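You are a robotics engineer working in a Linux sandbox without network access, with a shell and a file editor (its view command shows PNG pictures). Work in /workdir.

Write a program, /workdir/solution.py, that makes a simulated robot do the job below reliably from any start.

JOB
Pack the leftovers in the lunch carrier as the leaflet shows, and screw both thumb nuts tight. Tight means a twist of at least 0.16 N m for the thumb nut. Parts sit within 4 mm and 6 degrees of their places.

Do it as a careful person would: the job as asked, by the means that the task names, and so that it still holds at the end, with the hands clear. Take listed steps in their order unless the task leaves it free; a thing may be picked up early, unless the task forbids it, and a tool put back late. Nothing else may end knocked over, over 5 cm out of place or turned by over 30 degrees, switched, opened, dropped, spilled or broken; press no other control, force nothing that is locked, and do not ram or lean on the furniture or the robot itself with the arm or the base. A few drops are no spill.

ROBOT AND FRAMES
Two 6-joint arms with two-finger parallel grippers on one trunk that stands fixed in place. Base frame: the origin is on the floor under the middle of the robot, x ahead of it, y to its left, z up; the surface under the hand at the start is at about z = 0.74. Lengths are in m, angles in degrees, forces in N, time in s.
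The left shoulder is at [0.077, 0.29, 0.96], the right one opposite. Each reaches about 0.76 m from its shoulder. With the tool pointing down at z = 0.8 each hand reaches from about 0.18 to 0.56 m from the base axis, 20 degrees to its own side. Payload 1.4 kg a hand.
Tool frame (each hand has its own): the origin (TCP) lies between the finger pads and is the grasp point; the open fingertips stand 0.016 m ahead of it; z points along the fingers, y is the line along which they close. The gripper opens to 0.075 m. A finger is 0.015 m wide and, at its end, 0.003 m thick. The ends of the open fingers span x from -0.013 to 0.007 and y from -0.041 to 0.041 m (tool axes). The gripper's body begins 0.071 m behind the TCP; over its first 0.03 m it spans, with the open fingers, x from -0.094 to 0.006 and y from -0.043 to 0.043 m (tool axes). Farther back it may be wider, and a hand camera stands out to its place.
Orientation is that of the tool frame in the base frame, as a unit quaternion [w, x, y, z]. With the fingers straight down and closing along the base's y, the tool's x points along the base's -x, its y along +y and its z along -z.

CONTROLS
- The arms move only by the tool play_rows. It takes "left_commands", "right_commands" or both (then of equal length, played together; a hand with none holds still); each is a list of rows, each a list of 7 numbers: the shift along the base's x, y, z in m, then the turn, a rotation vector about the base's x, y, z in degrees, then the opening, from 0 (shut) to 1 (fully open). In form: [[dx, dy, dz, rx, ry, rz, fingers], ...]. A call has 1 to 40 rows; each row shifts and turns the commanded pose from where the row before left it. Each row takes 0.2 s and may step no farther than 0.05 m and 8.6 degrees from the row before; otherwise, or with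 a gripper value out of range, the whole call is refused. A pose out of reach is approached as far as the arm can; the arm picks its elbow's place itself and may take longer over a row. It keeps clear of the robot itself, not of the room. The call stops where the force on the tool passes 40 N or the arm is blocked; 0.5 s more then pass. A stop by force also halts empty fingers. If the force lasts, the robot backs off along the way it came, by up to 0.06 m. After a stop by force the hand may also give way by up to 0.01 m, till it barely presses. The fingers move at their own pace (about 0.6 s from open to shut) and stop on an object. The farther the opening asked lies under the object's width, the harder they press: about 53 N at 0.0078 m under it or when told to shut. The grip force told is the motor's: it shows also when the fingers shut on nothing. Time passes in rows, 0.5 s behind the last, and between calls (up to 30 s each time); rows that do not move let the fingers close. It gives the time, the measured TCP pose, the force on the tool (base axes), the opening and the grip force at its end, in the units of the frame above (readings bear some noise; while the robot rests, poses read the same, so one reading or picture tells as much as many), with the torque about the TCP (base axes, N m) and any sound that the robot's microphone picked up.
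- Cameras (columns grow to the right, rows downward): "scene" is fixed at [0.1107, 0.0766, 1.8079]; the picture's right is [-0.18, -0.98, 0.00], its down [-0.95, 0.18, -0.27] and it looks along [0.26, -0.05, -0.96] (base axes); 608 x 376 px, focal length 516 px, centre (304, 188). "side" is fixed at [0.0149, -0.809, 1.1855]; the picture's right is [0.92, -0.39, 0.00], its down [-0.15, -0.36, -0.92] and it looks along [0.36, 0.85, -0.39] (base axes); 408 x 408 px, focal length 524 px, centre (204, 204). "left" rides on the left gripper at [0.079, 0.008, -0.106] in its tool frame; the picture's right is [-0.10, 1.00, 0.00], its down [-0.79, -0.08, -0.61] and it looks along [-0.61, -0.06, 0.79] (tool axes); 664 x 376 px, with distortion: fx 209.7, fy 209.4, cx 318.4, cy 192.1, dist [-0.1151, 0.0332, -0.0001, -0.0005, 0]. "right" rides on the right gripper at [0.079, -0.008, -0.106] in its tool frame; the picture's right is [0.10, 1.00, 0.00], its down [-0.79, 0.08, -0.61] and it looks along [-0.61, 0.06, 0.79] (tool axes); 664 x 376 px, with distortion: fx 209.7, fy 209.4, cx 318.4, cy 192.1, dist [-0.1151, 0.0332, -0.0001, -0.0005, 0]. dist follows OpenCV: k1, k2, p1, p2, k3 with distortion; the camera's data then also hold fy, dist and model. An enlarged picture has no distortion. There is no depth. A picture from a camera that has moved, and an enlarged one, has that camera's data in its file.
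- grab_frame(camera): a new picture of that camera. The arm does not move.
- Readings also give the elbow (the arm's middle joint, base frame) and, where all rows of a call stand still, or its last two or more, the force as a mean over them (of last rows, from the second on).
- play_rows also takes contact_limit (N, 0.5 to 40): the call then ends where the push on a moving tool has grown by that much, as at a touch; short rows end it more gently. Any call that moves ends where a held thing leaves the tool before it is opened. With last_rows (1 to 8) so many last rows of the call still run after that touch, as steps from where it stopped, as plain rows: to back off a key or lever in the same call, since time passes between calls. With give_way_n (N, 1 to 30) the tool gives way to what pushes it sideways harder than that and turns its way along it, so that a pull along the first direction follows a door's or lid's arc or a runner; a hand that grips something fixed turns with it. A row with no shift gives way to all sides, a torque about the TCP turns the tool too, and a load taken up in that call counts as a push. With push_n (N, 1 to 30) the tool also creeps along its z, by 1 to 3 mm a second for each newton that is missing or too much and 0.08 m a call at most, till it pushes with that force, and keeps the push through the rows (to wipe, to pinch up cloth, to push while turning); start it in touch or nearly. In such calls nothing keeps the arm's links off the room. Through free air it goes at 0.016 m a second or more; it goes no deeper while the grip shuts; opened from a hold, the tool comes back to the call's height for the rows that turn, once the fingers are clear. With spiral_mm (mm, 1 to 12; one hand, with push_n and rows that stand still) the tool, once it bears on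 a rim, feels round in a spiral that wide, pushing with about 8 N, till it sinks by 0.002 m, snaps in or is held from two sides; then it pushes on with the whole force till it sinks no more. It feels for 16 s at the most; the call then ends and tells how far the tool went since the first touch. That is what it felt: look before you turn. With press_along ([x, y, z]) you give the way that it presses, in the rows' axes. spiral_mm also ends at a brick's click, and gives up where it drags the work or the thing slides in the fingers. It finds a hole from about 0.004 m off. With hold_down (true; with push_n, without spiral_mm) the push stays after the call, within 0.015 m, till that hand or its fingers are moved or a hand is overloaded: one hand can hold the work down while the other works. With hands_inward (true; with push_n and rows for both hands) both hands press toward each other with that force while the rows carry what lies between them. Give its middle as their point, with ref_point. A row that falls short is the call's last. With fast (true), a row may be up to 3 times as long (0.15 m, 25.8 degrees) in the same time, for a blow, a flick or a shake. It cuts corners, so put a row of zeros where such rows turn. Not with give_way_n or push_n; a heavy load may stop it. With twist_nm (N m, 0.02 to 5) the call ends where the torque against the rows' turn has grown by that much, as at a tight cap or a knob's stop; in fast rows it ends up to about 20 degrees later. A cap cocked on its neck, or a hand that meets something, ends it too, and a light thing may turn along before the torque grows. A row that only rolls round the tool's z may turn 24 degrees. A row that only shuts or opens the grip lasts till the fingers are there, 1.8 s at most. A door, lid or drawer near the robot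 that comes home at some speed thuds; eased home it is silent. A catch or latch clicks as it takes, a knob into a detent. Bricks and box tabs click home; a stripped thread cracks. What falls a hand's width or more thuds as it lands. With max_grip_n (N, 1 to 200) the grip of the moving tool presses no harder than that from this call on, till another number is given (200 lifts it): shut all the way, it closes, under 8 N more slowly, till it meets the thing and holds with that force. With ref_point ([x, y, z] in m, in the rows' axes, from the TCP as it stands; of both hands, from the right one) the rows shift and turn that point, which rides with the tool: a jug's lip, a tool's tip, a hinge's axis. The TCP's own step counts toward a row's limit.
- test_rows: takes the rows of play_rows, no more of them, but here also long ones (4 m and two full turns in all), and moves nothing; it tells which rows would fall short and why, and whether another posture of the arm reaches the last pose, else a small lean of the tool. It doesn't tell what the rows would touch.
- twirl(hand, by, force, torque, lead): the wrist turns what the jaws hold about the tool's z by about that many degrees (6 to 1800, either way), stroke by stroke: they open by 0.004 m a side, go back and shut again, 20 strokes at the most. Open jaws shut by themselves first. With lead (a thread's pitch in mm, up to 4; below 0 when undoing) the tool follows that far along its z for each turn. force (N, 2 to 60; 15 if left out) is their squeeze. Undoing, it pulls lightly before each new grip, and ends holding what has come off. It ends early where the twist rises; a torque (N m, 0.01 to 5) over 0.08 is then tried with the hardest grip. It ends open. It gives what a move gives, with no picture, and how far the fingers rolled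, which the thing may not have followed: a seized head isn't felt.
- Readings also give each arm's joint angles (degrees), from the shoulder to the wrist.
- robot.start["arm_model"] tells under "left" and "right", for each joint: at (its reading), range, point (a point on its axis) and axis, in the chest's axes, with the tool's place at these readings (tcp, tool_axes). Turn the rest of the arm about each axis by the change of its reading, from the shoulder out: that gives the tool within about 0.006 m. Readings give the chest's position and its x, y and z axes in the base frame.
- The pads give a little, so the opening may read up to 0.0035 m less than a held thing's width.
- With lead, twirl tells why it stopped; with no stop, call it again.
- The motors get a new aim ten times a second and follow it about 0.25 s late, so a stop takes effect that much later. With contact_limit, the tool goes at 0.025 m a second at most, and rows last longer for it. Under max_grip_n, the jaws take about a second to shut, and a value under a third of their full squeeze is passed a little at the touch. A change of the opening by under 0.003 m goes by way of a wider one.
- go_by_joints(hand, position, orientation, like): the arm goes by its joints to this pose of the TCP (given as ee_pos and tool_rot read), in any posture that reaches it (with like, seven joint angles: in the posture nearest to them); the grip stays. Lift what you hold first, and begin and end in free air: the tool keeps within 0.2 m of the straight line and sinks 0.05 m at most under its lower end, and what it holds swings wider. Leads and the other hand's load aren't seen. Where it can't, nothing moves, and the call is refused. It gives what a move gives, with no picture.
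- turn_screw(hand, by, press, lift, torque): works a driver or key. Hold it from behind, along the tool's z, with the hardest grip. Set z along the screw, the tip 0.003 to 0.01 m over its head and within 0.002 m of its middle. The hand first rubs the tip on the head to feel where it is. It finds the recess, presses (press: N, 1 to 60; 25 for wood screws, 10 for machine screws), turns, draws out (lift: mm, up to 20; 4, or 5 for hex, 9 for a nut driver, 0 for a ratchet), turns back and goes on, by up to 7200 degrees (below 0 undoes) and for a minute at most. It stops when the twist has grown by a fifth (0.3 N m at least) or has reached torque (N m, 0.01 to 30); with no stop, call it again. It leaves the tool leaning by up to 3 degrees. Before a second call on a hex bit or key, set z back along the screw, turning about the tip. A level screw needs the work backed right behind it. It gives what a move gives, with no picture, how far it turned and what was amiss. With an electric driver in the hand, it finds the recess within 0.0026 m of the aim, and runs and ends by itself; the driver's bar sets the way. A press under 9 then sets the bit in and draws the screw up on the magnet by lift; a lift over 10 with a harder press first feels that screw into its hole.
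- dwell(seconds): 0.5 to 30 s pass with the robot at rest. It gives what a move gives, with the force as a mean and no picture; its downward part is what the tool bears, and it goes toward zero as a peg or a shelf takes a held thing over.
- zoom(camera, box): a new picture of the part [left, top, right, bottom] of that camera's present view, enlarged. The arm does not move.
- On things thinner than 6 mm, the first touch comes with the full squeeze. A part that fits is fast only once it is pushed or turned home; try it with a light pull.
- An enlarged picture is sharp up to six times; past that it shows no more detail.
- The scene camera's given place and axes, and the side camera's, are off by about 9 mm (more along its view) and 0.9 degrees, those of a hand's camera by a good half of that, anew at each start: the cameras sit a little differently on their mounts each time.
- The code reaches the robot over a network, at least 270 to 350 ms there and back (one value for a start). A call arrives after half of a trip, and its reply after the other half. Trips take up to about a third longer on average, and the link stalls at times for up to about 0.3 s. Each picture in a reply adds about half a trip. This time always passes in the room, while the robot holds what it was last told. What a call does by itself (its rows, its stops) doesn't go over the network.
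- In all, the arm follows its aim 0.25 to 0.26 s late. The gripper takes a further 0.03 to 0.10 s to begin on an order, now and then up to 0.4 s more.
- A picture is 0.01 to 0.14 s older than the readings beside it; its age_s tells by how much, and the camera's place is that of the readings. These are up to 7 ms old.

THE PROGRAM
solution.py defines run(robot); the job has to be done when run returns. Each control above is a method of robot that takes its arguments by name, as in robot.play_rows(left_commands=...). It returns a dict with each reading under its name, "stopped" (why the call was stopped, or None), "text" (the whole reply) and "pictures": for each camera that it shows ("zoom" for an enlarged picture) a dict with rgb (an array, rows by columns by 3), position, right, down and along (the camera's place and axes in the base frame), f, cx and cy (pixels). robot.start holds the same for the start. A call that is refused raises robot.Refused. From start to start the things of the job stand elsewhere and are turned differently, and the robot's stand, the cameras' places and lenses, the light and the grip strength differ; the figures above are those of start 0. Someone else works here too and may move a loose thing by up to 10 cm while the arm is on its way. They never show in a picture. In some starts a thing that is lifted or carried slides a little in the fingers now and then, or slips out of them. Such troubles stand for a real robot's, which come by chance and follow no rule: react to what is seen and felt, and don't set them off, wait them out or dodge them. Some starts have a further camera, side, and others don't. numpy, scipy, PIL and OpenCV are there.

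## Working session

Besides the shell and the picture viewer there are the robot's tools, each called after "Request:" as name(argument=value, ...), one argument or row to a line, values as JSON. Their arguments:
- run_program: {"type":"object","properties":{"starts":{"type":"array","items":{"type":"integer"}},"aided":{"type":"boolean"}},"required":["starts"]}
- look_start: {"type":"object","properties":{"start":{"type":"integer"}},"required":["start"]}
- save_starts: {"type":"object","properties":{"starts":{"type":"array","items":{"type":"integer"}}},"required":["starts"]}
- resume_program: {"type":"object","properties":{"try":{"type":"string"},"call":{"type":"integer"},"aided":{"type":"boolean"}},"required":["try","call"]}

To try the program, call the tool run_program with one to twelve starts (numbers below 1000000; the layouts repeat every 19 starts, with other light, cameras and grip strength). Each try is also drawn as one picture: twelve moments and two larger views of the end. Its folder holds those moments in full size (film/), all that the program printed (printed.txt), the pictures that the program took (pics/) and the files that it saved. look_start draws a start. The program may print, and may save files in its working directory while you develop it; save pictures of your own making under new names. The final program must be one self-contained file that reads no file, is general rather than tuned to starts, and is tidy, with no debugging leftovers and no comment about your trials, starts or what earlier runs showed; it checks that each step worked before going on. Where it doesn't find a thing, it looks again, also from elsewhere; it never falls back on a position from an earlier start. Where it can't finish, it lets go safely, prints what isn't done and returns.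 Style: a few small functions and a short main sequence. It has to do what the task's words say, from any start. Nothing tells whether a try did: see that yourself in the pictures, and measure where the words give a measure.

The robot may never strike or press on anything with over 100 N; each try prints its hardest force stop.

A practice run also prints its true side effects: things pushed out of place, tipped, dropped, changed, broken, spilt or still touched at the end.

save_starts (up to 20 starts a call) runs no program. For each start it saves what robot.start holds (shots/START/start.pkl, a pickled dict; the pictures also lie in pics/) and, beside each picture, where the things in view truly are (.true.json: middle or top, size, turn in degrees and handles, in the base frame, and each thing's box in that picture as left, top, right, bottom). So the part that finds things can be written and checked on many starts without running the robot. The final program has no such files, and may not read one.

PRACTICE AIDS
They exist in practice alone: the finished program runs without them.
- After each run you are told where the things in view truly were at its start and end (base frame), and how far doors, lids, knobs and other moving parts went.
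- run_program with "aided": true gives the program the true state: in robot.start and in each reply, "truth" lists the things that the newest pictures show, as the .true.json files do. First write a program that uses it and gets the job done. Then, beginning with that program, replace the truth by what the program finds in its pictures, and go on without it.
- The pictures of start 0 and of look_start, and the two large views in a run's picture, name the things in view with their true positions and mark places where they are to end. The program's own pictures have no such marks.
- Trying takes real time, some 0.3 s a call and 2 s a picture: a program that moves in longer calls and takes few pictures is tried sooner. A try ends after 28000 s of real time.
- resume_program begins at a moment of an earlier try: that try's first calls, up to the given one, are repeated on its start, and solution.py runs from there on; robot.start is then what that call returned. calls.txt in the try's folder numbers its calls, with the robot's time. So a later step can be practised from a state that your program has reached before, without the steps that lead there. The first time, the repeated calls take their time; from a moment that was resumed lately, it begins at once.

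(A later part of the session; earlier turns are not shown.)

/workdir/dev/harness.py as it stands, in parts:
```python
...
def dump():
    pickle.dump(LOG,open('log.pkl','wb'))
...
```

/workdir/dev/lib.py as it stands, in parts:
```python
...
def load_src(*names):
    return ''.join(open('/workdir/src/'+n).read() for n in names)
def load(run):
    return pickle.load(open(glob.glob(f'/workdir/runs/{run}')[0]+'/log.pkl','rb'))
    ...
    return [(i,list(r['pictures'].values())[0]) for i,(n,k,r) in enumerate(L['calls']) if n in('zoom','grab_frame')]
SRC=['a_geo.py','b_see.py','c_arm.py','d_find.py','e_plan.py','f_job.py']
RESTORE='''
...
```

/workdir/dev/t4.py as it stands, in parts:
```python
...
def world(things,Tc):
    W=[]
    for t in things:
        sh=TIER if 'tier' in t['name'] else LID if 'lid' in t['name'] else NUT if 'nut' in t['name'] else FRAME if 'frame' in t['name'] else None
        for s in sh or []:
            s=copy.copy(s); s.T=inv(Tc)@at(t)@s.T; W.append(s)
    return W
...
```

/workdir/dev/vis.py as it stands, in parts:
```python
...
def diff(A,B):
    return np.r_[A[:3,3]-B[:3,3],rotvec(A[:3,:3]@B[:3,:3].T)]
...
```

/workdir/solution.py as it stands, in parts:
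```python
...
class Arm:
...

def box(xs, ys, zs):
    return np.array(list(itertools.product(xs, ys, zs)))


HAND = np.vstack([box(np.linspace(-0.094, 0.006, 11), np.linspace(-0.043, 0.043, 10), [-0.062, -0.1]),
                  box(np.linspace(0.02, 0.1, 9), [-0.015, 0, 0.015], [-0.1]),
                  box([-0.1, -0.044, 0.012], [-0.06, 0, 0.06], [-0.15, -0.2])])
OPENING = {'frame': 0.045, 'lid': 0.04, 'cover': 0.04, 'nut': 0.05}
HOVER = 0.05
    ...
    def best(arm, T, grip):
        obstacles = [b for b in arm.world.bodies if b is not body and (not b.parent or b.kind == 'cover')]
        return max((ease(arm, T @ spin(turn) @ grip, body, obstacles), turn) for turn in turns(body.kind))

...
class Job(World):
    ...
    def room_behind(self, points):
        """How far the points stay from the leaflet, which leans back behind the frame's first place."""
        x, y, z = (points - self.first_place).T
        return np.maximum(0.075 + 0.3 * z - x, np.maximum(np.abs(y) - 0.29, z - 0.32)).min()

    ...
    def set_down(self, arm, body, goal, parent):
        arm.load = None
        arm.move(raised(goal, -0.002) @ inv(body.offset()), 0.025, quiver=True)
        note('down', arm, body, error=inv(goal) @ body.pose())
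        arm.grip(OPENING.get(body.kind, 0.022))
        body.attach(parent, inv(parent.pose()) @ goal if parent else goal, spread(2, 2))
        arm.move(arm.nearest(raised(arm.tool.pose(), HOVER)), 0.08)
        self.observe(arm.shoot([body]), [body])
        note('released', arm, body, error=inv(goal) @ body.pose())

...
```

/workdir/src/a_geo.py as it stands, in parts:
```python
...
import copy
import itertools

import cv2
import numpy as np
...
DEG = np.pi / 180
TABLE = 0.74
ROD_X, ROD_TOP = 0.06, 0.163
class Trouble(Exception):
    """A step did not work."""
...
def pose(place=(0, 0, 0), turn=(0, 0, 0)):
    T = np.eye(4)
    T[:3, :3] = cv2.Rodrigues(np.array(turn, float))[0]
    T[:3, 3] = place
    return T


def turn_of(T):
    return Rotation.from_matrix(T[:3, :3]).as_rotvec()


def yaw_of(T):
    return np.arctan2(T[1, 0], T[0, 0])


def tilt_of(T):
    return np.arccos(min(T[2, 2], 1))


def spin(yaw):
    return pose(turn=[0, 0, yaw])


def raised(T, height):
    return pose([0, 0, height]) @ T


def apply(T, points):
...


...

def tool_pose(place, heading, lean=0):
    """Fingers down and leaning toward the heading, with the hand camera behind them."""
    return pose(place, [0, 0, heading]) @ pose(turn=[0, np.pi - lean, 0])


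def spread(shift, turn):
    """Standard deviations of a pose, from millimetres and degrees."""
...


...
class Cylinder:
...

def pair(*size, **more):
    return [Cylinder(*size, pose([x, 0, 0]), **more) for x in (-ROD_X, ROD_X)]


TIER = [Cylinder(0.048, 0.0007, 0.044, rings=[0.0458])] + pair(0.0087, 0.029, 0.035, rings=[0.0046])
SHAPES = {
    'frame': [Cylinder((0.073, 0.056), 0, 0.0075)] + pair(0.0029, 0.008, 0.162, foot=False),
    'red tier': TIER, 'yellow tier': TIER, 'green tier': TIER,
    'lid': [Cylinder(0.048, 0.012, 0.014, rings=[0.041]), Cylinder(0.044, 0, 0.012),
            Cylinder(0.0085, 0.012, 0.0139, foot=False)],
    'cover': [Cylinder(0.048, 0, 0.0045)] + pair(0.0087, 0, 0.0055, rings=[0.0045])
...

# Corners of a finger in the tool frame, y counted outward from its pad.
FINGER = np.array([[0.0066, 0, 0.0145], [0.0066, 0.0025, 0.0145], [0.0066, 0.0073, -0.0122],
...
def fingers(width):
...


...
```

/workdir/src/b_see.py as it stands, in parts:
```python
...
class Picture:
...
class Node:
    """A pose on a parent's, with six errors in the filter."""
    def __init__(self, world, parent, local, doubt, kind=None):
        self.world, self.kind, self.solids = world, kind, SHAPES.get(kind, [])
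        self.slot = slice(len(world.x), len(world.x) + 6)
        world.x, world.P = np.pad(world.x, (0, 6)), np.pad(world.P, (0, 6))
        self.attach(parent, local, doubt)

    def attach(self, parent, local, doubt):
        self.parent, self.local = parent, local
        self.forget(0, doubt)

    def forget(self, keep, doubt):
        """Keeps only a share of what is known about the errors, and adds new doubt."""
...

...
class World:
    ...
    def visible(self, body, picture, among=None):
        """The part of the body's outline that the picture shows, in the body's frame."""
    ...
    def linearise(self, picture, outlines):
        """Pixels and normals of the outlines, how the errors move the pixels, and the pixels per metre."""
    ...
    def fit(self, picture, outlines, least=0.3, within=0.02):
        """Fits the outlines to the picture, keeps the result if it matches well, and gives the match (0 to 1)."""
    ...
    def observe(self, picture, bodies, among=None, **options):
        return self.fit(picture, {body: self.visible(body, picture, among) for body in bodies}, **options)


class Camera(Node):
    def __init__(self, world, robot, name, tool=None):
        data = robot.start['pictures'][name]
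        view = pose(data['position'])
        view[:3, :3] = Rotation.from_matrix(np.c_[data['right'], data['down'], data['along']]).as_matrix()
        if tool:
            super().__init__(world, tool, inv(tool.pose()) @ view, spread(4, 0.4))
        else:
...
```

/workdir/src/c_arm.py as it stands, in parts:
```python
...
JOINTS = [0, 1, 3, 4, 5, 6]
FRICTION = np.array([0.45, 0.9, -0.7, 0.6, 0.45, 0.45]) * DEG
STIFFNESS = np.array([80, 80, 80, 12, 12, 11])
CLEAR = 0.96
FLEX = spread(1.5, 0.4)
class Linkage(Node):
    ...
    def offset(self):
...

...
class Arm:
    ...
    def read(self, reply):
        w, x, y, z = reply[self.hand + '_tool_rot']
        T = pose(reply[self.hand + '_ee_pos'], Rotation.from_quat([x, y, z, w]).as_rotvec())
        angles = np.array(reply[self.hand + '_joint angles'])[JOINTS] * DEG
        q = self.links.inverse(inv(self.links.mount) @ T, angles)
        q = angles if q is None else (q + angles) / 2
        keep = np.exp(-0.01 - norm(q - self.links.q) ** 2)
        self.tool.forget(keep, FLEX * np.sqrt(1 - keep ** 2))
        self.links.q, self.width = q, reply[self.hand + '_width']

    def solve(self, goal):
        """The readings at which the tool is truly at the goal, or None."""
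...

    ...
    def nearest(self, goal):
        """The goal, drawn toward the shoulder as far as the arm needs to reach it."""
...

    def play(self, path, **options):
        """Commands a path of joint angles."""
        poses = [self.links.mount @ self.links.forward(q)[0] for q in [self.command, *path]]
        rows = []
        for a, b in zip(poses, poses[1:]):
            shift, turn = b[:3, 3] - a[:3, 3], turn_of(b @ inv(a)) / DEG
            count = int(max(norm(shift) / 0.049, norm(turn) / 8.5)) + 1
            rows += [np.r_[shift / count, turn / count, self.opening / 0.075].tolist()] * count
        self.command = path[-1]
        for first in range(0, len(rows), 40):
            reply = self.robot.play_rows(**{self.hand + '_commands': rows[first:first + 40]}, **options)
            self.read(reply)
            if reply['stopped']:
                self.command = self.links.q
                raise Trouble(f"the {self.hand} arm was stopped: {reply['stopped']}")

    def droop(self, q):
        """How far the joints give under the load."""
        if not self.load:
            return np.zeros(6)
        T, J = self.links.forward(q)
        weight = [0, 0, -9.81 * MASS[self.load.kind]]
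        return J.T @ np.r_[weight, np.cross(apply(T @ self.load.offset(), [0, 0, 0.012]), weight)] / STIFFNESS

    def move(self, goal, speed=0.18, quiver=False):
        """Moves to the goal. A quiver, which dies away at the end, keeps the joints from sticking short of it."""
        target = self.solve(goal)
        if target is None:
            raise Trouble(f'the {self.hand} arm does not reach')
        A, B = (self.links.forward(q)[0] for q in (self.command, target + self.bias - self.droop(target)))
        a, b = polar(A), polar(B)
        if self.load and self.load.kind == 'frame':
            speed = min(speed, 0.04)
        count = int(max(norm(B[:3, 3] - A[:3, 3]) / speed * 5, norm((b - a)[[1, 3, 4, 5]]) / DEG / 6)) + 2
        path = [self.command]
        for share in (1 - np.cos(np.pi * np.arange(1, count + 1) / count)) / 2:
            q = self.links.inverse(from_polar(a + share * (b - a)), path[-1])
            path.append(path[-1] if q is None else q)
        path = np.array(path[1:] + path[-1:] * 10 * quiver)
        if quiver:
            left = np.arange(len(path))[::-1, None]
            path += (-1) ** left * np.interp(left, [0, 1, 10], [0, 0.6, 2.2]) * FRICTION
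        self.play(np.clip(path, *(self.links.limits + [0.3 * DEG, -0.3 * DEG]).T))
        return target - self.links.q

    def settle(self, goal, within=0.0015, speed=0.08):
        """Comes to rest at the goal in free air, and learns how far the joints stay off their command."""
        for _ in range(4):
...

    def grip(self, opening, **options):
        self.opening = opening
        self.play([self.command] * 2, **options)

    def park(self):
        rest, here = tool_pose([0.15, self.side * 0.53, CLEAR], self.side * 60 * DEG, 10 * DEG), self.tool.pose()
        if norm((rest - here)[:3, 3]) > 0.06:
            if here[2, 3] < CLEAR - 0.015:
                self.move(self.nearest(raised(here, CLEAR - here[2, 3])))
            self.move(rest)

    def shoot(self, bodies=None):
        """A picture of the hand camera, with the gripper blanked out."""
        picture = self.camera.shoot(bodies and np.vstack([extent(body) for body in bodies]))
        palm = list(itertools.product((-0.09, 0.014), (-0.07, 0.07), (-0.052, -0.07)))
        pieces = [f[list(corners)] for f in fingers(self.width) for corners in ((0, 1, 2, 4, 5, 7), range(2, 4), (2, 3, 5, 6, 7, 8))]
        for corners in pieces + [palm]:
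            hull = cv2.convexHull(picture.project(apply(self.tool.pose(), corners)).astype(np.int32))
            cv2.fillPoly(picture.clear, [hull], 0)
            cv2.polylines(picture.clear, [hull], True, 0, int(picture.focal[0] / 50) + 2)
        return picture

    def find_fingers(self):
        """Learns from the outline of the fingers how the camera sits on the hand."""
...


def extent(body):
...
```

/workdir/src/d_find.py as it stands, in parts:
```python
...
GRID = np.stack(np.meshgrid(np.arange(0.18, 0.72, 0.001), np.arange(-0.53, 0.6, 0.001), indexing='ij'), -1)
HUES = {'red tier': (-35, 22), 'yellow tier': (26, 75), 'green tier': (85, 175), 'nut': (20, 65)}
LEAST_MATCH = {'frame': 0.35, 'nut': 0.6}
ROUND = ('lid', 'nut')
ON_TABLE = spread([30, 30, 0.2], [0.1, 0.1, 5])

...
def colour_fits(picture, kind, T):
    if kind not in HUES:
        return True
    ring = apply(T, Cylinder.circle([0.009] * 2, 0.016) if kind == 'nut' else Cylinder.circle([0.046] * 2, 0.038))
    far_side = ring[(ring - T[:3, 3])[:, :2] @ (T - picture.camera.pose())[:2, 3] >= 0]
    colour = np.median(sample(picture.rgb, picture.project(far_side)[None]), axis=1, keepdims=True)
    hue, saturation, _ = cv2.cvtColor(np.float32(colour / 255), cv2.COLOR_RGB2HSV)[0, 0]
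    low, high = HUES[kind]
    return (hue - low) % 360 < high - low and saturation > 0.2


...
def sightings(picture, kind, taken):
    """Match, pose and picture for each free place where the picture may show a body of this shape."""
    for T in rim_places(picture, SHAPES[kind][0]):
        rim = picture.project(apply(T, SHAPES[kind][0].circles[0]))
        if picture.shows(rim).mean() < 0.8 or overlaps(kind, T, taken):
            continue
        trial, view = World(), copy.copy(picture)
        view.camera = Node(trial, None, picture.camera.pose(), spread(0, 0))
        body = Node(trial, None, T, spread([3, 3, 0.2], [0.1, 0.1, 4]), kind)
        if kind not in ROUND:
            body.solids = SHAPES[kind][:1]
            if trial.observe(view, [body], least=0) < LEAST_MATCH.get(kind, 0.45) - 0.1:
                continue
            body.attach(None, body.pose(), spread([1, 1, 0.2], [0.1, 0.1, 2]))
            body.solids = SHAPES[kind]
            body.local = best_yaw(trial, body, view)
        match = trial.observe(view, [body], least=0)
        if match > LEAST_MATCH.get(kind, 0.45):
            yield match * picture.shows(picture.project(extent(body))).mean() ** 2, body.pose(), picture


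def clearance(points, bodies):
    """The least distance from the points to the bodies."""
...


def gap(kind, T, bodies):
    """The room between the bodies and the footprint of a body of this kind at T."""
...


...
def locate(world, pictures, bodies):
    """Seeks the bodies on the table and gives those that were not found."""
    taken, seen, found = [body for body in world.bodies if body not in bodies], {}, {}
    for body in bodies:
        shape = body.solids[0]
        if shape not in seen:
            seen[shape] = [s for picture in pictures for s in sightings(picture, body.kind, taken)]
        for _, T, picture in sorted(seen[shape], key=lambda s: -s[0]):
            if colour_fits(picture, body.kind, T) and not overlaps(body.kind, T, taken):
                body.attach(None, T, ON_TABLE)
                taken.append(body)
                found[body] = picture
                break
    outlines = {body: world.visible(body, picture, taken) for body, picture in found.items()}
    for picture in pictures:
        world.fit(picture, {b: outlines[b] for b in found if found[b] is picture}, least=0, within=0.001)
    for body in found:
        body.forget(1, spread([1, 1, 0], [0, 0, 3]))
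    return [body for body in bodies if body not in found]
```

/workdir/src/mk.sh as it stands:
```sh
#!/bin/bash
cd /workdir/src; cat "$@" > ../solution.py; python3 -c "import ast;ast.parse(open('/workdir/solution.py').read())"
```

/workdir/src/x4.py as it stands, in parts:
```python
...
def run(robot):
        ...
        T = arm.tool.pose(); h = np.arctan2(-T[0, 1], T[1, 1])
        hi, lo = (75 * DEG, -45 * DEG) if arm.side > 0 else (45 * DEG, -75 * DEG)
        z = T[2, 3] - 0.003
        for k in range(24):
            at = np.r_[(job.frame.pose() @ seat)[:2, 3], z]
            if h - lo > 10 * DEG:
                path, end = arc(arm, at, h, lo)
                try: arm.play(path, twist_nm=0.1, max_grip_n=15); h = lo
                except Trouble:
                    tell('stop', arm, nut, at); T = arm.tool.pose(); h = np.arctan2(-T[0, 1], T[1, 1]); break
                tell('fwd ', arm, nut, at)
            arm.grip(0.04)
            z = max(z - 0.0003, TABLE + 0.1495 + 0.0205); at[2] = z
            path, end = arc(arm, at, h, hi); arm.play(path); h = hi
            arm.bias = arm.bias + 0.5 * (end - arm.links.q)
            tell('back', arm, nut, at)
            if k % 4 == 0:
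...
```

```bash
cd /workdir/src; mkdir -p old1; cp *.py old1/; python3 - <<'E'
def sub(f,a,b):
    s=open(f).read(); assert a in s,(f,a); open(f,'w').write(s.replace(a,b))
s=open('a_geo.py').read()
i=s.index('TIER = [Cylinder'); j=s.index('# Corners of a finger')
s=s[:i]+'''@dataclass(eq=False)
class Kind:
    name: str
    solids: list        # seen from above, a part is known by the top rim of the first one
    grips: list         # tool poses in the part's frame, the most wanted first
    opening: float      # of the fingers on their way to the part
    width: float        # of the fingers when they hold it
    mass: float
    hues: tuple = None
    round: bool = False


def tier(name, hues):
    solids = [Cylinder(0.048, 0.0007, 0.044, rings=[0.0458])] + pair(0.0087, 0.029, 0.035, rings=[0.0046])
    grips = [grip_at([0, y, 0.036], 0, lean) for lean in (20, 30, 10, 40) for y in (-0.047, 0.047)]
    return Kind(name, solids, grips, 0.022, 0.004, 0.3, hues)


RED, YELLOW, GREEN = tier('red tier', (-35, 22)), tier('yellow tier', (26, 75)), tier('green tier', (85, 175))
FRAME = Kind('frame', [Cylinder((0.073, 0.056), 0, 0.0075)] + pair(0.0029, 0.008, 0.162, foot=False),
             [grip_at([-ROD_X, 0, 0.112], heading, lean) for lean in (20, 30) for heading in (80, -80, 60, -60)],
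             0.045, 0.0056, 0.87)
LID = Kind('lid', [Cylinder(0.048, 0.012, 0.014, rings=[0.041]), Cylinder(0.044, 0, 0.012),
                   Cylinder(0.0085, 0.012, 0.0139, foot=False)],
           [grip_at([0, 0, 0.012], 0, lean) for lean in (10, 20, 30, 0, 40)], 0.04, 0.0164, 0.06, round=True)
COVER = Kind('cover', [Cylinder(0.048, 0, 0.0045), Cylinder(0.0074, -0.02, 0.02, pose([0, 0, 0.0363], [0, np.pi / 2, 0]))]
             + pair(0.0087, 0, 0.0055, rings=[0.0045]) + pair(0.0024, 0.0045, 0.034, x=0.023, foot=False),
             [grip_at([0, 0, 0.029], 0, lean) for lean in (10, 20, 30, 0, 40)], 0.04, 0.014, 0.1)
NUT = Kind('nut', [Cylinder(0.0127, 0.005, 0.016, rings=[0.0032])],
           [grip_at([0, 0, 0.0115], 0, lean) for lean in (0, 10, 20, 30, 40)], 0.038, 0.024, 0.03, (20, 65), round=True)

'''+s[j:]
s=s.replace('''def pair(*size, **more):
    return [Cylinder(*size, pose([x, 0, 0]), **more) for x in (-ROD_X, ROD_X)]''','''def pair(*size, x=ROD_X, **more):
    return [Cylinder(*size, pose([side * x, 0, 0]), **more) for side in (-1, 1)]''')
s=s.replace('import itertools\n','import itertools\nfrom dataclasses import dataclass\n')
s=s.replace('''def tool_pose(place, heading, lean=0):
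    """Fingers down and leaning toward the heading, with the hand camera behind them."""
    return pose(place, [0, 0, heading]) @ pose(turn=[0, np.pi - lean, 0])
''','''def box(xs, ys, zs):
    return np.array(list(itertools.product(xs, ys, zs)))


def grip_at(place, heading, lean):
    """The tool pose with the fingertips at this place, pointing down and leaning toward the heading (degrees)."""
    return pose(place, [0, 0, heading * DEG]) @ pose(turn=[0, np.pi - lean * DEG, 0]) @ pose([0.001, 0, -0.009])
''')
open('a_geo.py','w').write(s)

sub('b_see.py',"kind, SHAPES.get(kind, [])","kind, kind.solids if kind else []")
sub('b_see.py','''    def attach(self, parent, local, doubt):''','''    def __str__(self):
        return self.kind.name

    def attach(self, parent, local, doubt):''')
sub('b_see.py','''        return self.fit(picture, {body: self.visible(body, picture, among) for body in bodies}, **options)
''','''        return self.fit(picture, {body: self.visible(body, picture, among) for body in bodies}, **options)

    def track(self, picture, bodies, doubts):
        """Whether the bodies are seen, when the first has moved a little or else somewhat more."""
        for doubt, least in zip(doubts, (0.6, 0.5)):
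            bodies[0].forget(1, doubt)
            if self.observe(picture, bodies, least=least) >= least:
                return True
        return False
''')

sub('c_arm.py','''FRICTION = np.array([0.45, 0.9, -0.7, 0.6, 0.45, 0.45]) * DEG
''','''FRICTION = np.array([0.46, 0.92, 0.68, 0.62, 0.55, 0.72]) * DEG
QUIVER = FRICTION * [1, 1, -1, 1, 0.8, 0.65]
''')
sub('c_arm.py','CLEAR = 0.96','CLEAR = 0.97')
sub('c_arm.py','[0, 0.6, 2.2]) * FRICTION','[0, 0.6, 2.2]) * QUIVER')
sub('c_arm.py',"MASS[self.load.kind]","self.load.kind.mass")
sub('c_arm.py',"""        if self.load and self.load.kind == 'frame':
            speed = min(speed, 0.04)
""","""        if self.load:
            speed = min(speed, 0.04 / self.load.kind.mass)
""")
sub('c_arm.py',"""        self.links.q, self.width = q, reply[self.hand + '_width']
""","""        self.links.q, self.width, self.twist = q, reply[self.hand + '_width'], reply[self.hand + '_ft_torque'][2]
""")
sub('c_arm.py','''        """Commands a path of joint angles."""
''','''        """Commands a path of joint angles; tells whether it was played to its end."""
''')
sub('c_arm.py','''                self.command = self.links.q
                raise Trouble(f"the {self.hand} arm was stopped: {reply['stopped']}")
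''','''                self.command = self.links.q
                if 'twist_nm' in options and 'torque grew' in reply['stopped']:
                    return False
                raise Trouble(f"the {self.hand} arm was stopped: {reply['stopped']}")
        return True
''')
sub('c_arm.py','''    def grip(self, opening, **options):
        self.opening = opening
        self.play([self.command] * 2, **options)

    def park(self):
        rest, here = tool_pose([0.15, self.side * 0.53, CLEAR], self.side * 60 * DEG, 10 * DEG), self.tool.pose()
        if norm((rest - here)[:3, 3]) > 0.06:
            if here[2, 3] < CLEAR - 0.015:
                self.move(self.nearest(raised(here, CLEAR - here[2, 3])))
            self.move(rest)
''','''    def swing(self, goals, opening, **options):
        """Sets the fingers, then follows the goals with each joint led by its friction."""
        path = [self.solve(goal) for goal in goals]
        if any(q is None for q in path):
            raise Trouble(f'the {self.hand} arm does not reach')
        lead = FRICTION * np.tanh(np.diff(path, axis=0) / np.abs(np.diff(path, axis=0)).max() * 50)
        self.opening = opening
        return self.play([self.command] * 2 + list(path[1:] + self.bias + lead), **options)

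    def grip(self, opening, force=200):
        self.opening = opening
        self.play([self.command] * 2, max_grip_n=force)

    def holds(self, body):
        return self.opening == 0 and abs(self.width - body.kind.width) < 0.0028

    def travel(self, goal, height=CLEAR):
        """Up, across at this height or more, and to a stop over the goal."""
        here = self.tool.pose()
        if here[2, 3] < height - 0.01:
            self.move(self.nearest(raised(here, height - here[2, 3])))
        self.move(self.nearest(raised(goal, max(height - goal[2, 3], 0))))

    def park(self):
        rest = grip_at([0.15, self.side * 0.53, CLEAR], self.side * 60, 10)
        if norm((rest - self.tool.pose())[:3, 3]) > 0.06:
            self.travel(rest)
''')
sub('c_arm.py',"palm = list(itertools.product((-0.09, 0.014), (-0.07, 0.07), (-0.052, -0.07)))","palm = box((-0.09, 0.014), (-0.07, 0.07), (-0.052, -0.07))")

f='d_find.py'
sub(f,"""HUES = {'red tier': (-35, 22), 'yellow tier': (26, 75), 'green tier': (85, 175), 'nut': (20, 65)}
LEAST_MATCH = {'frame': 0.35, 'nut': 0.6}
ROUND = ('lid', 'nut')
""","""LEAST_MATCH = {FRAME: 0.35, NUT: 0.6}
UNSEEN = pose([0, 0, -10])
""")
sub(f,"if kind not in HUES:","if not kind.hues:"); sub(f,"if kind == 'nut' else","if kind is NUT else"); sub(f,"HUES[kind]","kind.hues")
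sub(f,"if kind not in ROUND:","if not kind.round:")
s=open(f).read().replace('SHAPES[kind]','kind.solids'); open(f,'w').write(s)
sub(f,'''    """Seeks the bodies on the table and gives those that were not found."""
    taken, seen, found = [body for body in world.bodies if body not in bodies], {}, {}
    for body in bodies:
        shape = body.solids[0]
        if shape not in seen:
            seen[shape] = [s for picture in pictures for s in sightings(picture, body.kind, taken)]
        for _, T, picture in sorted(seen[shape], key=lambda s: -s[0]):''','''    """Seeks the bodies on the table and gives those that were not found."""
    for body in bodies:
        body.attach(None, UNSEEN, ON_TABLE)
    taken, seen, found = [body for body in world.bodies if body not in bodies], {}, {}
    for body in bodies:
        if body.kind not in seen:
            seen[body.kind] = [s for picture in pictures for s in sightings(picture, body.kind, taken)]
        for _, T, picture in sorted(seen[body.kind], key=lambda s: -s[0]):''')
E
cat > e_plan.py <<'E'


# Planning: which arm takes a body, by which grip, and where on the table there is room.

HAND = np.vstack([box(np.linspace(-0.094, 0.006, 11), np.linspace(-0.043, 0.043, 10), [-0.062, -0.1]),
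                  box(np.linspace(0.02, 0.1, 9), [-0.015, 0, 0.015], [-0.1]),
                  box(np.linspace(-0.1, 0.012, 7), np.linspace(-0.06, 0.06, 7), [-0.15, -0.2])])
HOVER = 0.05


def ease(arm, body, place, grip):
    """Above 0 where the arm has this grip on the body at this place with room to spare; about 1 at the best."""
    tool = place @ grip
    margin = arm.margin(tool)
    if margin < 0 or (margin := min(margin, arm.margin(raised(tool, HOVER)))) < 0:
        return -1
    edges = [(f[:, None] + f).reshape(-1, 3) / 2 for f in fingers(body.kind.opening)]
    points = apply(tool, np.vstack([HAND, *edges]))
    obstacles = [b for b in arm.world.bodies if b is not body and (b.kind is FRAME or norm((b.pose() - place)[:2, 3]) > 0.02)]
    room = min(clearance(points, obstacles), arm.world.room_behind(points))
    return min(margin / (12 * DEG), (room - 0.002) / 0.016, 1) + 0.1 * min(margin / (40 * DEG), 1)


def best_turn(arm, body, place, grip):
    """The ease and the angle of the best among the turns that leave the body as it is."""
    turns = np.arange(0, 360, 15 if body.kind.round else 180) * DEG
    return max((ease(arm, body, place @ spin(turn), grip), turn) for turn in turns)


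def ways_to_take(arms, body):
    ways = []
    for arm, (rank, grip) in itertools.product(arms, enumerate(body.kind.grips)):
        taking, turn = best_turn(arm, body, body.pose(), grip)
        if taking > 0.2:
            ways.append((taking, rank, arm, grip, turn))
    if not ways:
        raise Trouble(f'no hand gets at the {body}')
    return ways


def choose(ways, body, end):
    """The best arm, grip and turn about the end pose for taking the body there, or None."""
    plans = []
    for taking, rank, arm, grip, turn in ways:
        giving, end_turn = best_turn(arm, body, end, grip)
        if giving > 0.2:
            quality = min(taking, giving) + 0.1 * (taking + giving) - 0.03 * rank
            plans.append((quality, (arm, spin(turn) @ grip, spin(end_turn - turn))))
    return max(plans, key=lambda plan: plan[0], default=(0, None))[1]


def choose_stroke(arms, nut):
    """The best arm to turn the nut, and its grips along a quarter turn clockwise."""
    plans = []
    for arm, lean in itertools.product(arms, (30, 38)):
        grips = [grip_at([0, 0, 0.013], heading, lean) for heading in np.arange(450, -1, -7.5)]
        eases = [ease(arm, nut, nut.pose(), grip) for grip in grips[::2]]
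        plans += [(min(eases[i:i + 7]) - lean / 80, arm, grips[2 * i:2 * i + 13]) for i in range(24)]
    quality, arm, grips = max(plans, key=lambda plan: plan[0])
    if quality < -0.3:
        raise Trouble('no hand has room to turn the nut')
    return arm, grips


def comfort(arms, place):
    """How well both arms work across the rods of a frame at this place."""
    return min(max(arm.margin(place @ grip_at([0, 0, 0.19], heading, 30)) for heading in (-90, 90)) for arm in arms)
E
cat > f_job.py <<'E'


# The job.

RESTING = spread([0.5, 0.5, 0], [0, 0, 0.3]), spread([6, 6, 0], [0, 0, 4])
LYING = spread([3, 3, 0.2], [0.1, 0.1, 3]), spread([8, 8, 1], [1, 1, 8])
HELD = spread(1, 1), spread(5, 6)
ON_ROD = spread([0.1, 0.1, 0.7], 0.1), spread([0.3, 0.3, 3], 1)
NUT_SEAT, THREAD_START, PITCH = 0.1495, 0.155, 0.0008
TIGHT = 0.16


class Job(World):
    def __init__(self, robot):
        super().__init__()
        self.arms = [Arm(self, robot, hand) for hand in ('left', 'right')]
        self.scene = Camera(self, robot, 'scene')
        self.bodies = [Node(self, None, UNSEEN, ON_TABLE, kind) for kind in (RED, YELLOW, GREEN, COVER, LID, LID, FRAME, NUT, NUT)]
        self.frame, self.packed, self.first_place, self.table = self.bodies[6], [], None, None

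    def carrier(self):
        return [self.frame] + [body for body in self.bodies if body.parent is self.frame]

    def room_behind(self, points):
        """How far the points stay from the leaflet, which leans back behind the frame's first place."""
        x, y, z = (points - self.first_place).T
        return np.maximum(0.075 + 0.3 * z - x, np.maximum(np.abs(y) - 0.29, z - 0.32)).min()

    def make_way(self, arm=None):
        for other in self.arms:
            if other is not arm:
                other.park()

    def survey(self):
        """Finds what lies on the table: from above, and what is missing then with the hand cameras."""
        self.make_way()
        pictures = [self.scene.shoot(box([0.25, 0.64], [y - 0.22, y + 0.22], [TABLE])) for y in (-0.3, 0.03, 0.36)]
        loose = [body for body in self.bodies if not body.parent]
        if len(self.carrier()) > 1 and self.track(pictures[1], self.carrier(), RESTING):
            loose.remove(self.frame)
        missing = locate(self, pictures, loose)
        for arm in self.arms:
            views = [(0.24, -10, 10), (0.1, -80, 20), (0.38, 30, 10), (0.05, -30, 0)]
            for number, (y, heading, lean) in enumerate(views):
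                if missing or (self.table is None and number < 2):
                    arm.move(arm.nearest(grip_at([0.36, arm.side * y, CLEAR], arm.side * heading, lean)))
                    missing = self.look_round(arm, missing)
            arm.park()
        if self.frame in missing:
            raise Trouble('the frame is not to be seen')
        if self.table is None:
            points = np.vstack([extent(body) for body in self.bodies if body not in missing])[:, :2]
            self.first_place, self.table = self.frame.pose()[:3, 3], (points.min(0), points.max(0))

    def look_round(self, arm, missing):
        """Learns the errors of the arm from the bodies that its camera shows, and seeks the missing ones."""
        arm.find_fingers()
        picture, eye = arm.shoot(), arm.camera.pose()[:3, 3]
        known = [body for body in self.bodies if body not in missing]
        for body in sorted(known, key=lambda b: -len(self.visible(b, picture)) / norm(b.pose()[:3, 3] - eye)):
            self.observe(picture, [body], least=0.45)
        return locate(self, [picture], missing)

    def see(self, arm, body, doubts, with_carrier=False):
        others = [b for b in self.carrier() if b is not body and with_carrier]
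        picture = arm.shoot([body] + others)
        if not self.track(picture, [body], doubts):
            raise Trouble(f'the {body} is not where it was')
        if others and not self.track(picture, others, RESTING):
            raise Trouble('the frame is not where it was')

    def approach(self, arm, body, grip, doubts):
        """Brings the open fingers round the body."""
        self.make_way(arm)
        arm.opening = body.kind.opening
        arm.travel(raised(body.pose() @ grip, HOVER))
        for height, within in ((HOVER, 0.006), (0.024, 0.002)):
            arm.settle(raised(body.pose() @ grip, height), within, 0.15)
            self.see(arm, body, doubts, body.parent is self.frame)
        arm.move(body.pose() @ grip, 0.03, quiver=True)
        note('at grip', arm, body, body.pose() @ grip)

    def pick(self, arm, body, grip):
        self.approach(arm, body, grip, HELD if body.parent else LYING)
        arm.grip(0)
        if not arm.holds(body):
            raise Trouble(f'the fingers missed the {body}')
        if not body.parent:
            arm.home = body.pose()
        body.attach(arm.tool, inv(arm.tool.pose()) @ body.pose(), spread(3, 5))
        arm.load = body
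        arm.move(raised(arm.tool.pose(), 0.03), 0.05)
        self.see(arm, body, HELD)
        note('lifted', arm, body, error=grip @ body.offset())

    def carry(self, arm, body, goal):
        """Takes the held body over everything else to a stop above the goal."""
        tool = goal @ inv(body.offset())
        arm.travel(tool, tool[2, 3] - goal[2, 3] + TABLE + (0.055 if body is self.frame else ROD_TOP + 0.018))

    def set_down(self, arm, body, goal, parent=None):
        arm.load = None
        arm.move(raised(goal, -0.002) @ inv(body.offset()), 0.025, quiver=True)
        arm.grip(body.kind.opening)
        body.attach(parent, inv(parent.pose()) @ goal if parent else goal, spread(0, 0))
        arm.move(arm.nearest(raised(arm.tool.pose(), HOVER)), 0.08)
        self.see(arm, body, (spread(2, 2), spread(6, 6)), bool(parent))
        note('released', arm, body, error=inv(goal) @ body.pose())

    def put_on_table(self, arm, body, goal):
        self.carry(arm, body, goal)
        arm.settle(raised(goal, 0.015) @ inv(body.offset()), 0.004, 0.12)
        self.see(arm, body, HELD)
        self.set_down(arm, body, goal)

    def shift(self, body, places):
        """Moves the body to the first of the places that a hand can take it to."""
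        ways = ways_to_take(self.arms, body)
        for place in itertools.islice(places, 25):
            if plan := choose(ways, body, place):
                arm, grip, turn = plan
                log('shift', body, arm.hand, np.round(place[:2, 3], 3), round(np.degrees(np.arccos(-grip[2, 2]))))
                self.pick(arm, body, grip)
                return self.put_on_table(arm, body, place @ turn)
        raise Trouble(f'there is no room for the {body}')

    def free_places(self, body, carrier_place):
        """Places on the table that are clear of the other bodies and of the carrier's, the nearest first."""
        others = [b for b in self.bodies if b is not body]
        carrier = Node(World(), None, carrier_place, spread(0, 0), FRAME)
        size, start = body.solids[0].radius[0], body.pose()
        spots = box(*(np.arange(low + size, high - size, 0.015) for low, high in zip(*self.table)), [TABLE])
        for spot in sorted(spots, key=lambda spot: norm(spot - start[:3, 3])):
            place = pose(spot, [0, 0, yaw_of(start)])
            if gap(body.kind, place, others) > 0.02 and gap(body.kind, place, [carrier]) > 0.045 and self.room_behind(spot[None]) > size + 0.03:
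                yield place

    def in_the_way(self, place):
        others = [body for body in self.bodies if body is not self.frame]
        return [body for body in others if gap(FRAME, place, [body]) < (0.03 if body.kind is NUT else 0.015)]

    def fetch_frame(self):
        """Brings the empty frame to where both arms work well, unless it stands there."""
        if len(self.carrier()) > 1 or comfort(self.arms, self.frame.pose()) > 18 * DEG:
            return
        spots = box(np.arange(self.table[0][0] + 0.05, self.first_place[0] + 0.001, 0.01), np.arange(-0.04, 0.061, 0.01), [TABLE])
        places = [T for T in (pose(spot, [0, 0, -np.pi / 2]) for spot in spots) if comfort(self.arms, T) > 28 * DEG]
        if not places:
            raise Trouble('there is no room for the frame')
        place = min(places, key=lambda T: len(self.in_the_way(T)) + norm((T - self.frame.pose())[:2, 3]))
        for body in self.in_the_way(place):
            self.shift(body, self.free_places(body, place))
        self.shift(self.frame, [place])

    def miss(self, body, seat):
        """How far the body is off a seat in the frame: sideways (tilt and turn count too) and in height."""
        error = inv(self.frame.pose() @ seat) @ body.pose()
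        return norm(error[:2, 3]) + 0.05 * norm(turn_of(error)[:2 if body.kind.round else 3]), error[2, 3]

    def align(self, arm, body, seat, within):
        for _ in range(4):
            arm.settle(self.frame.pose() @ seat @ inv(body.offset()), within)
            self.see(arm, body, HELD, True)
            note('align', arm, body, error=inv(self.frame.pose() @ seat) @ body.pose())
            if self.miss(body, seat)[0] < within:
                return

    def lower(self, arm, body, seat, press=0):
        """Lowers the held body toward a seat, and tells whether it got there."""
        error = arm.move(self.frame.pose() @ raised(seat, -press) @ inv(body.offset()), 0.025, quiver=True)
        self.see(arm, body, HELD, True)
        note('lower', arm, body, error=inv(self.frame.pose() @ seat) @ body.pose())
        aside, high = self.miss(body, seat)
        if aside < 0.006 and high < (0.003 if press else 0.006):
            arm.bias = arm.bias + 0.3 * error * (not press)
            return True
        return False

    def enter(self, arm, body, seat):
        """Gets the held body onto its rods, or a lid into its tier; gives its height over the seat."""
        mouth = {LID: 0.012, COVER: ROD_TOP - seat[2, 3], NUT: ROD_TOP - seat[2, 3]}.get(body.kind, ROD_TOP - seat[2, 3] - 0.029)
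        height = max(mouth - 0.014, 0)
        for nudge in np.array([(0, 0), (0, 0), (1, 0), (-1, 0), (0, 1), (0, -1), (2, 0), (-2, 0)]) * 0.0013:
            heading = spin(yaw_of(inv(self.frame.pose()) @ arm.tool.pose()))
            aim = pose(apply(heading, [*nudge, 0])) @ seat
            self.align(arm, body, raised(aim, mouth + 0.007), 0.0015)
            if self.lower(arm, body, raised(aim, height), 0.004 * (height == 0)):
                return height
            arm.move(raised(arm.tool.pose(), 0.016), 0.03)
        raise Trouble(f'the {body} does not go in')

    def next_part(self, kind, seat):
        parts = [body for body in self.bodies if body.kind is kind and body not in self.packed and body.pose()[2, 3] > 0]
        if not parts:
            raise Trouble(f'the {kind.name} is not to be seen')
        return min(parts, key=lambda body: norm((body.pose() - self.frame.pose() @ seat)[:3, 3]))

    def pack(self, kind, seat):
        """Takes a part of this kind to its seat in the frame."""
        self.fetch_frame()
        body = self.next_part(kind, seat)
        plan = choose(ways_to_take(self.arms, body), body, self.frame.pose() @ seat)
        if not plan:
            raise Trouble(f'no hand can take the {body} to the frame')
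        arm, grip, turn = plan
        log('pack', body, arm.hand, np.round(grip[:3, 3], 3), round(np.degrees(np.arccos(-grip[2, 2]))))
        self.pick(arm, body, grip)
        seat = seat @ turn
        above = raised(seat, ROD_TOP + 0.015 - seat[2, 3])
        self.carry(arm, body, self.frame.pose() @ above)
        self.align(arm, body, above, 0.003)
        height = self.enter(arm, body, seat)
        while height > 0.005:
            height = max(height - 0.055, 0.005)
            if not self.lower(arm, body, raised(seat, height)):
                raise Trouble(f'the {body} sticks on the rods')
        self.set_down(arm, body, self.frame.pose() @ seat, self.frame)
        aside, high = self.miss(body, seat)
        if aside > 0.005 or abs(high) > 0.003:
            raise Trouble(f'the {body} does not sit right')
        if kind is NUT:
            body.attach(self.frame, seat @ inv(turn), spread([0.2, 0.2, 1], 0.2))
        self.packed.append(body)

    def play_of(self, nut):
        """The gap between the nut and the cover's ear."""
        cover = next(body for body in self.packed if body.kind is COVER)
        return (inv(cover.pose()) @ nut.pose())[2, 3] - 0.0052

    def stroke(self, arm, nut, grips, force, twist):
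        """Turns the nut a quarter turn and goes back; tells whether it ran free all the way."""
        free = arm.swing([raised(nut.pose() @ grip, -0.001) for grip in grips], 0, max_grip_n=force, twist_nm=twist)
        tell('fwd ', arm, nut)
        if not arm.holds(nut):
            raise Trouble('the fingers missed the nut')
        reached = min(range(len(grips)), key=lambda i: norm(nut.pose() @ grips[i] - arm.tool.pose()))
        nut.local = raised(nut.local, -PITCH / 4 * reached / (len(grips) - 1))
        if not free:
            return reached
        arm.swing([nut.pose() @ grip for grip in grips[max(reached, 1)::-1]], NUT.opening)
        arm.bias = arm.bias + 0.5 * (arm.solve(nut.pose() @ grips[0]) - arm.links.q)
        tell('back', arm, nut)

    def screw(self, number, play):
        nut = [body for body in self.packed if body.kind is NUT][number]
        arm, grips = choose_stroke(self.arms, nut)
        log('screw', arm.hand, round(np.degrees(np.arccos(-grips[0][2, 2]))))
        self.approach(arm, nut, grips[0], ON_ROD)
        for count in range(45):
            if count % 4 == 0:
                self.see(arm, nut, ON_ROD, True)
                note('play %.1f' % (1000 * self.play_of(nut)), arm, nut)
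            if self.play_of(nut) < play:
                break
            reached = self.stroke(arm, nut, grips, 15, 0.1)
            if reached is not None:
                self.creep(arm, nut, grips, reached)
                break
        arm.grip(NUT.opening)
        arm.move(arm.nearest(raised(arm.tool.pose(), HOVER)), 0.08)

    def creep(self, arm, nut, grips, reached):
        arm.swing([nut.pose() @ grip for grip in grips[max(reached, 1)::-1]], NUT.opening)
        arm.settle(nut.pose() @ grips[0])
        arm.grip(0, 40)
        tell('hard', arm, nut)
        for k in range(1, 30):
            arm.swing([nut.pose() @ spin(-a * DEG) @ grips[0] for a in (1.5 * k - 1.5, 1.5 * k)], 0)
            tell('c%4.1f' % (1.5 * k), arm, nut)
            if arm.twist > 0.42:
                break

    def let_go(self):
        """Puts back what a hand still holds, and takes the hands away."""
        for arm in self.arms:
            body = next((b for b in self.bodies if b.parent is arm.tool), None)
            if body and arm.holds(body):
                arm.load = body
                try:
                    self.put_on_table(arm, body, pose([*arm.home[:2, 3], TABLE], [0, 0, yaw_of(arm.home)]))
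                except Trouble:
                    pass
            if body and body.parent is arm.tool:
                body.attach(None, body.pose(), ON_TABLE)
            arm.load = None
            if arm.opening == 0:
                arm.grip(min(arm.width + 0.018, 0.075))
        self.make_way()

    def attempt(self, step, *arguments):
        """Does a step; after a trouble it lets go, looks at everything anew and tries again."""
        for tries_left in (3, 2, 1, 0):
            try:
                return step(*arguments)
            except Trouble as trouble:
                print('Trouble:', trouble)
                self.let_go()
                if not tries_left:
                    raise
                self.survey()
E
cat > g_main.py <<'E'


def run(robot):
    robot = Recorder(robot)
    job = CTX['job'] = Job(robot)
    stack = [(RED, 0.0095), (LID, 0.0415), (YELLOW, 0.055), (LID, 0.087), (GREEN, 0.1005), (COVER, 0.1443)]
    steps = [('finding the parts', job.survey)]
    steps += [(f'packing the {kind.name}', job.pack, kind, pose([0, 0, z])) for kind, z in stack]
    steps += [('putting on a nut', job.pack, NUT, pose([x, 0, THREAD_START])) for x in (-ROD_X, ROD_X)]
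    steps += [('running down', job.screw, 0, 0.0013), ('tightening', job.screw, 1, -1), ('tightening', job.screw, 0, -1)]
    try:
        for number, (name, *step) in enumerate(steps):
            checkpoint(job, name)
            job.attempt(*step)
        job.make_way()
    except Trouble as trouble:
        print('Not done:', name, trouble)
    finally:
        dev_dump()
E
cat > z_dev.py <<'E'


import pickle, time, builtins
def log(*a):
    with open('notes.txt', 'a') as f: builtins.print(*a, file=f)
def print(*a):
    builtins.print(len(CALLS) - 1, *a); log(len(CALLS) - 1, *a)
CALLS = []; OBS = []; CTX = {}; POINTS = {}
class Recorder:
    def __init__(s, robot):
        s._r = robot; s.start = s.last = robot.start; s.Refused = robot.Refused; s.truth = robot.start.get('truth'); s.t = 0
        CALLS.append(('start', {}, robot.start))
    def __getattr__(s, name):
        def call(**kw):
            r = getattr(s._r, name)(**kw)
            CALLS.append((name, kw, r)); s.truth = r.get('truth'); s.t = r.get('time_s', s.t); s.last = r if 'time_s' in r else s.last
            odd = [(k, v) for k, v in r.items() if 'reach' in k or 'heard' in k or 'short' in k]
            if odd or (r.get('stopped') and 'torque grew' not in r['stopped']): log('  !', len(CALLS) - 1, name, r.get('stopped'), odd)
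            return r
        return call
def dev_dump():
    pickle.dump(dict(calls=CALLS, obs=OBS, points=POINTS), open('log.pkl', 'wb'))
NAME={'frame':'carrier frame','red tier':'fried rice tier','yellow tier':'chicken tier','green tier':'broccoli tier','lid':'inner lid','cover':'carrier cover','nut':'thumb nut'}
def nodes_of(w):
    nodes = {}
    for a in w.arms:
        nodes.update({a.hand + '.base': a.links.parent, a.hand + '.tool': a.tool, a.hand + '.cam': a.camera})
    nodes['scene'] = w.scene
    nodes.update({i: b for i, b in enumerate(w.bodies)})
    return nodes
def state_of(w):
    nodes = nodes_of(w); name = {id(n): k for k, n in nodes.items()}
    return name, dict(x=w.x.copy(), P=w.P.astype(np.float64).copy(), q=[a.links.q.copy() for a in w.arms], width=[a.width for a in w.arms],
                local={k: (n.local.copy(), name.get(id(n.parent))) for k, n in nodes.items()},
                arms=[dict(command=a.command.copy(), bias=a.bias.copy(), opening=a.opening, home=getattr(a, 'home', None)) for a in w.arms],
                loads=[name.get(id(a.load)) for a in w.arms], packed=[name[id(b)] for b in w.packed], first_place=w.first_place, table=w.table)
def put_state(w, st):
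    nodes = nodes_of(w)
    for i, a in enumerate(w.arms):
        a.links.q = st['q'][i]; a.width = st['width'][i]
        if 'arms' in st: a.__dict__.update(st['arms'][i]); a.load = nodes.get(st['loads'][i])
    for k, (loc, par) in st['local'].items():
        nodes[k].local = loc
        if isinstance(k, int): nodes[k].parent = nodes.get(par)
    w.x = st['x'].copy(); w.P = st['P'].copy()
    if 'arms' in st: w.packed = [nodes[k] for k in st['packed']]; w.first_place = st['first_place']; w.table = st['table']
    return nodes
def checkpoint(w, name):
    POINTS[len(CALLS) - 1] = state_of(w)[1]; log('##', len(CALLS) - 1, name)
_fit = World.fit
def fit_logged(w, picture, outlines, *a, **k):
    if not hasattr(w, 'arms') or not CALLS: return _fit(w, picture, outlines, *a, **k)
    name, st = state_of(w); ok = sum(map(len, outlines.values())) >= 15
    before = w.linearise(picture, outlines)[0] if ok else np.zeros((0, 2))
    m = _fit(w, picture, outlines, *a, **k)
    after = w.linearise(picture, outlines)[0] if ok else before
    call = max(i for i, c in enumerate(CALLS) if c[0] in ('zoom', 'grab_frame') and list(c[2]['pictures'].values())[0]['rgb'] is picture.rgb)
    if outlines: OBS.append(dict(call=call, state=st, bodies=[name[id(b)] for b in outlines], kinds=[b.kind and b.kind.name for b in outlines], cam=name[id(picture.camera)], match=m, before=before, after=after, x=w.x.copy(), clear=np.packbits(picture.clear), k=k))
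    CTX.setdefault('m', []).append(m)
    return m
World.fit = fit_logged
def true_of(r, body):
    tr = [t for t in r.truth or [] if t['name'] == NAME[body.kind.name]]
    return min(tr, key=lambda t: norm(body.pose()[:3, 3] - t['centre'])) if tr else None
def note(tag, arm, body, goal=None, error=None):
    r = arm.robot; s = '%3d %4.0fs %-9s' % (len(CALLS) - 1, r.t, tag)
    if goal is not None: error = inv(goal) @ arm.tool.pose()
    if error is not None: s += ' err %5.1f %5.1f %5.1f r %4.1f %4.1f %4.1f' % (*error[:3, 3] * 1000, *turn_of(error) / DEG)
    if CTX.get('m'): s += ' m ' + ' '.join('%d' % (100 * m) for m in CTX.pop('m')[-3:])
    t = true_of(r, body); f = true_of(r, arm.world.frame); T = body.pose()
    if t:
        s += ' | z %.3f t %s' % (t['foot_top_z'][0], t['tilt'])
        s += ' xy %s' % (np.round((np.array(t['centre']) - f['centre'])[:2] * 1000).astype(int) if f and body.kind is not FRAME else t['centre'][:2]) + ' y %d' % t['yaw']
    log(s, 'est %.4f t %.1f' % (T[2, 3], tilt_of(T) / DEG), 'w %.1f' % (arm.width * 1000))
def tell(tag, arm, nut):
    r = arm.robot; T = arm.tool.pose(); w = arm.world; s = ''
    t, f, c = true_of(r, nut), true_of(r, w.frame), true_of(r, w.bodies[3])
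    if t and f and c: s = '| %.3f %d fr %s %d cov %d' % (t['foot_top_z'][0], t['yaw'], f['centre'][:2], f['yaw'], c['tilt'])
    log(len(CALLS) - 1, tag, '%4.1f %4.1f %4.1f' % tuple((apply(T, [-0.001, 0, 0.009]) - apply(nut.pose(), [0, 0, 0.013])) * 1000), 'hd %.1f w %.1f Tz %.2f' % (np.arctan2(-T[0, 1], T[1, 1]) / DEG, arm.width * 1000, arm.twist), s, 'STOP' * bool(r.last['stopped']))
E
cat > build.sh <<'E'
#!/bin/bash
cd /workdir/src; ./mk.sh a_geo.py b_see.py c_arm.py d_find.py e_plan.py f_job.py z_dev.py "${@:-g_main.py}"
E
chmod +x build.sh; ./build.sh
cd ../dev; python3 - <<'E'
s=open('lib.py').read(); i=s.index("SRC=[")
open('lib.py','w').write(s[:i]+'''SRC=['a_geo.py','b_see.py','c_arm.py','d_find.py','e_plan.py','f_job.py','z_dev.py']
RESTORE="""
def restore(L,o):
    class R: start=L['calls'][0][2]
    w=Job(R); nodes=put_state(w,o['state'])
    pic=Picture(list(L['calls'][o['call']][2]['pictures'].values())[0],nodes[o['cam']])
    pic.clear=np.unpackbits(o['clear'])[:pic.clear.size].reshape(pic.clear.shape)
    return w,pic,[nodes[b] for b in o['bodies']]
"""
''')
E
cat > plan.py <<'E'
from lib import *
exec(load_src(*SRC))
# planning-only dry run over the layouts; MOVE=1 jitters the yaws and moves one thing
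rng=np.random.default_rng(int(os.environ.get('SEED',0)))
def one(s):
    st=pickle.load(open(f'/workdir/shots/{s}/start.pkl','rb'))
    class R: start=st
    w=Job(R); t={}
    for f in glob.glob(f'/workdir/shots/{s}/pics/*.true.json'):
        d=json.load(open(f)); d=d if isinstance(d,list) else d.get('things',d)
        for x in d: t[(x['name'],tuple(x['centre']))]=x
    t=list(t.values())
    for b in w.bodies:
        x=next(x for x in t if x['name']==NAME[b.kind.name]); t.remove(x)
        b.attach(None,pose([*x['centre'][:2],TABLE],[0,0,x['yaw']*DEG]),ON_TABLE)
    pts=np.vstack([extent(b) for b in w.bodies])[:,:2]; w.first_place=w.frame.pose()[:3,3]; w.table=pts.min(0),pts.max(0)
    out=['%2d c%d'%(s,comfort(w.arms,w.frame.pose())/DEG)]
    if os.environ.get('MOVE'):
        b=w.bodies[rng.integers(9)]
        for _ in range(200):
            a=rng.uniform(0,7); T=pose(rng.uniform(.04,.1)*np.array([np.cos(a),np.sin(a),0]))@b.pose()@spin(rng.normal()*8*DEG)
            if gap(b.kind,T,[o for o in w.bodies if o is not b])>.005 and (T[:2,3]>w.table[0]+b.solids[0].radius[0]-.02).all() and w.room_behind(T[None,:3,3])>b.solids[0].radius[0]: b.local=T; out.append('MOVED %s %s'%(b,np.round(T[:2,3],2))); break
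    lean=lambda g:round(np.degrees(np.arccos(-g[2,2])))
    def shift(body,places):
        ways=ways_to_take(w.arms,body)
        for place in itertools.islice(places,25):
            if plan:=choose(ways,body,place):
                out.append('[%s>%.2f,%.2f %s%d]'%(str(body)[:3],*place[:2,3],plan[0].hand[0],lean(plan[1]))); body.local=place@plan[2]; return
        raise Trouble('no room '+str(body))
    w.shift=shift
    try:
        w.fetch_frame()
        for kind,seat in [(k,pose([0,0,z])) for k,z in [(RED, 0.0095), (LID, 0.0415), (YELLOW, 0.055), (LID, 0.087), (GREEN, 0.1005), (COVER, 0.1443)]]+[(NUT,pose([x,0,.155])) for x in(-.06,.06)]:
            b=w.next_part(kind,seat); plan=choose(ways_to_take(w.arms,b),b,w.frame.pose()@seat)
            if not plan: raise Trouble('no plan '+str(b))
            arm,g,turn=plan; out.append('%s:%s%d/%d,%d'%(str(b)[:1],arm.hand[0],lean(g),10*ease(arm,b,b.pose(),g),10*ease(arm,b,w.frame.pose()@seat@turn,g)))
            b.attach(w.frame,seat,ON_TABLE); w.packed.append(b)
        for n in w.packed[-2:]:
            arm,gs=choose_stroke(w.arms,n); T=n.pose()@gs[0]
            out.append('S:%s%d h%d/%.1f'%(arm.hand[0],lean(gs[0]),np.arctan2(-T[0,1],T[1,1])/DEG,min(ease(arm,n,n.pose(),g) for g in gs)))
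    except Trouble as e: out.append('!! %s'%e)
    return ' '.join(out)
if __name__=='__main__':
    for s in map(int,sys.argv[1:]): t0=time.time(); builtins.print(one(s),'%ds'%(time.time()-t0),flush=True)
E
export OMP_NUM_THREADS=1 OPENBLAS_NUM_THREADS=1; python3 plan.py 0 1 2 3 4 5 6 7 8 9 > ../tmp/p1 2>&1 & python3 plan.py 10 11 12 13 14 15 16 17 18 > ../tmp/p2 2>&1; wait; cat ../tmp/p1 ../tmp/p2 | head -40
```

```text
 0 c33 !! no plan red tier 0s
 1 c33 !! no plan red tier 0s
 2 c27 !! no plan red tier 0s
 3 c-180 !! no room lid 4s
 4 c33 !! no plan red tier 0s
 5 c33 !! no plan red tier 0s
 6 c18 !! no plan red tier 0s
 7 c1 [fra>0.47,0.03 l20] !! no plan red tier 2s
 8 c33 !! no plan red tier 0s
 9 c9 [nut>0.39,-0.03 r10] [fra>0.50,0.00 l20] !! no plan red tier 4s
10 c35 !! no plan red tier 0s
11 c-180 [nut>0.38,0.04 l10] [fra>0.50,0.00 l20] !! no plan red tier 4s
12 c-180 [fra>0.41,0.06 l20] !! no plan red tier 2s
13 c30 !! no plan red tier 0s
14 c33 !! no plan red tier 0s
15 c33 !! no plan red tier 0s
16 c32 !! no plan red tier 0s
17 c-180 [fra>0.49,0.01 l20] !! no plan red tier 2s
18 c33 !! no plan red tier 0s
```

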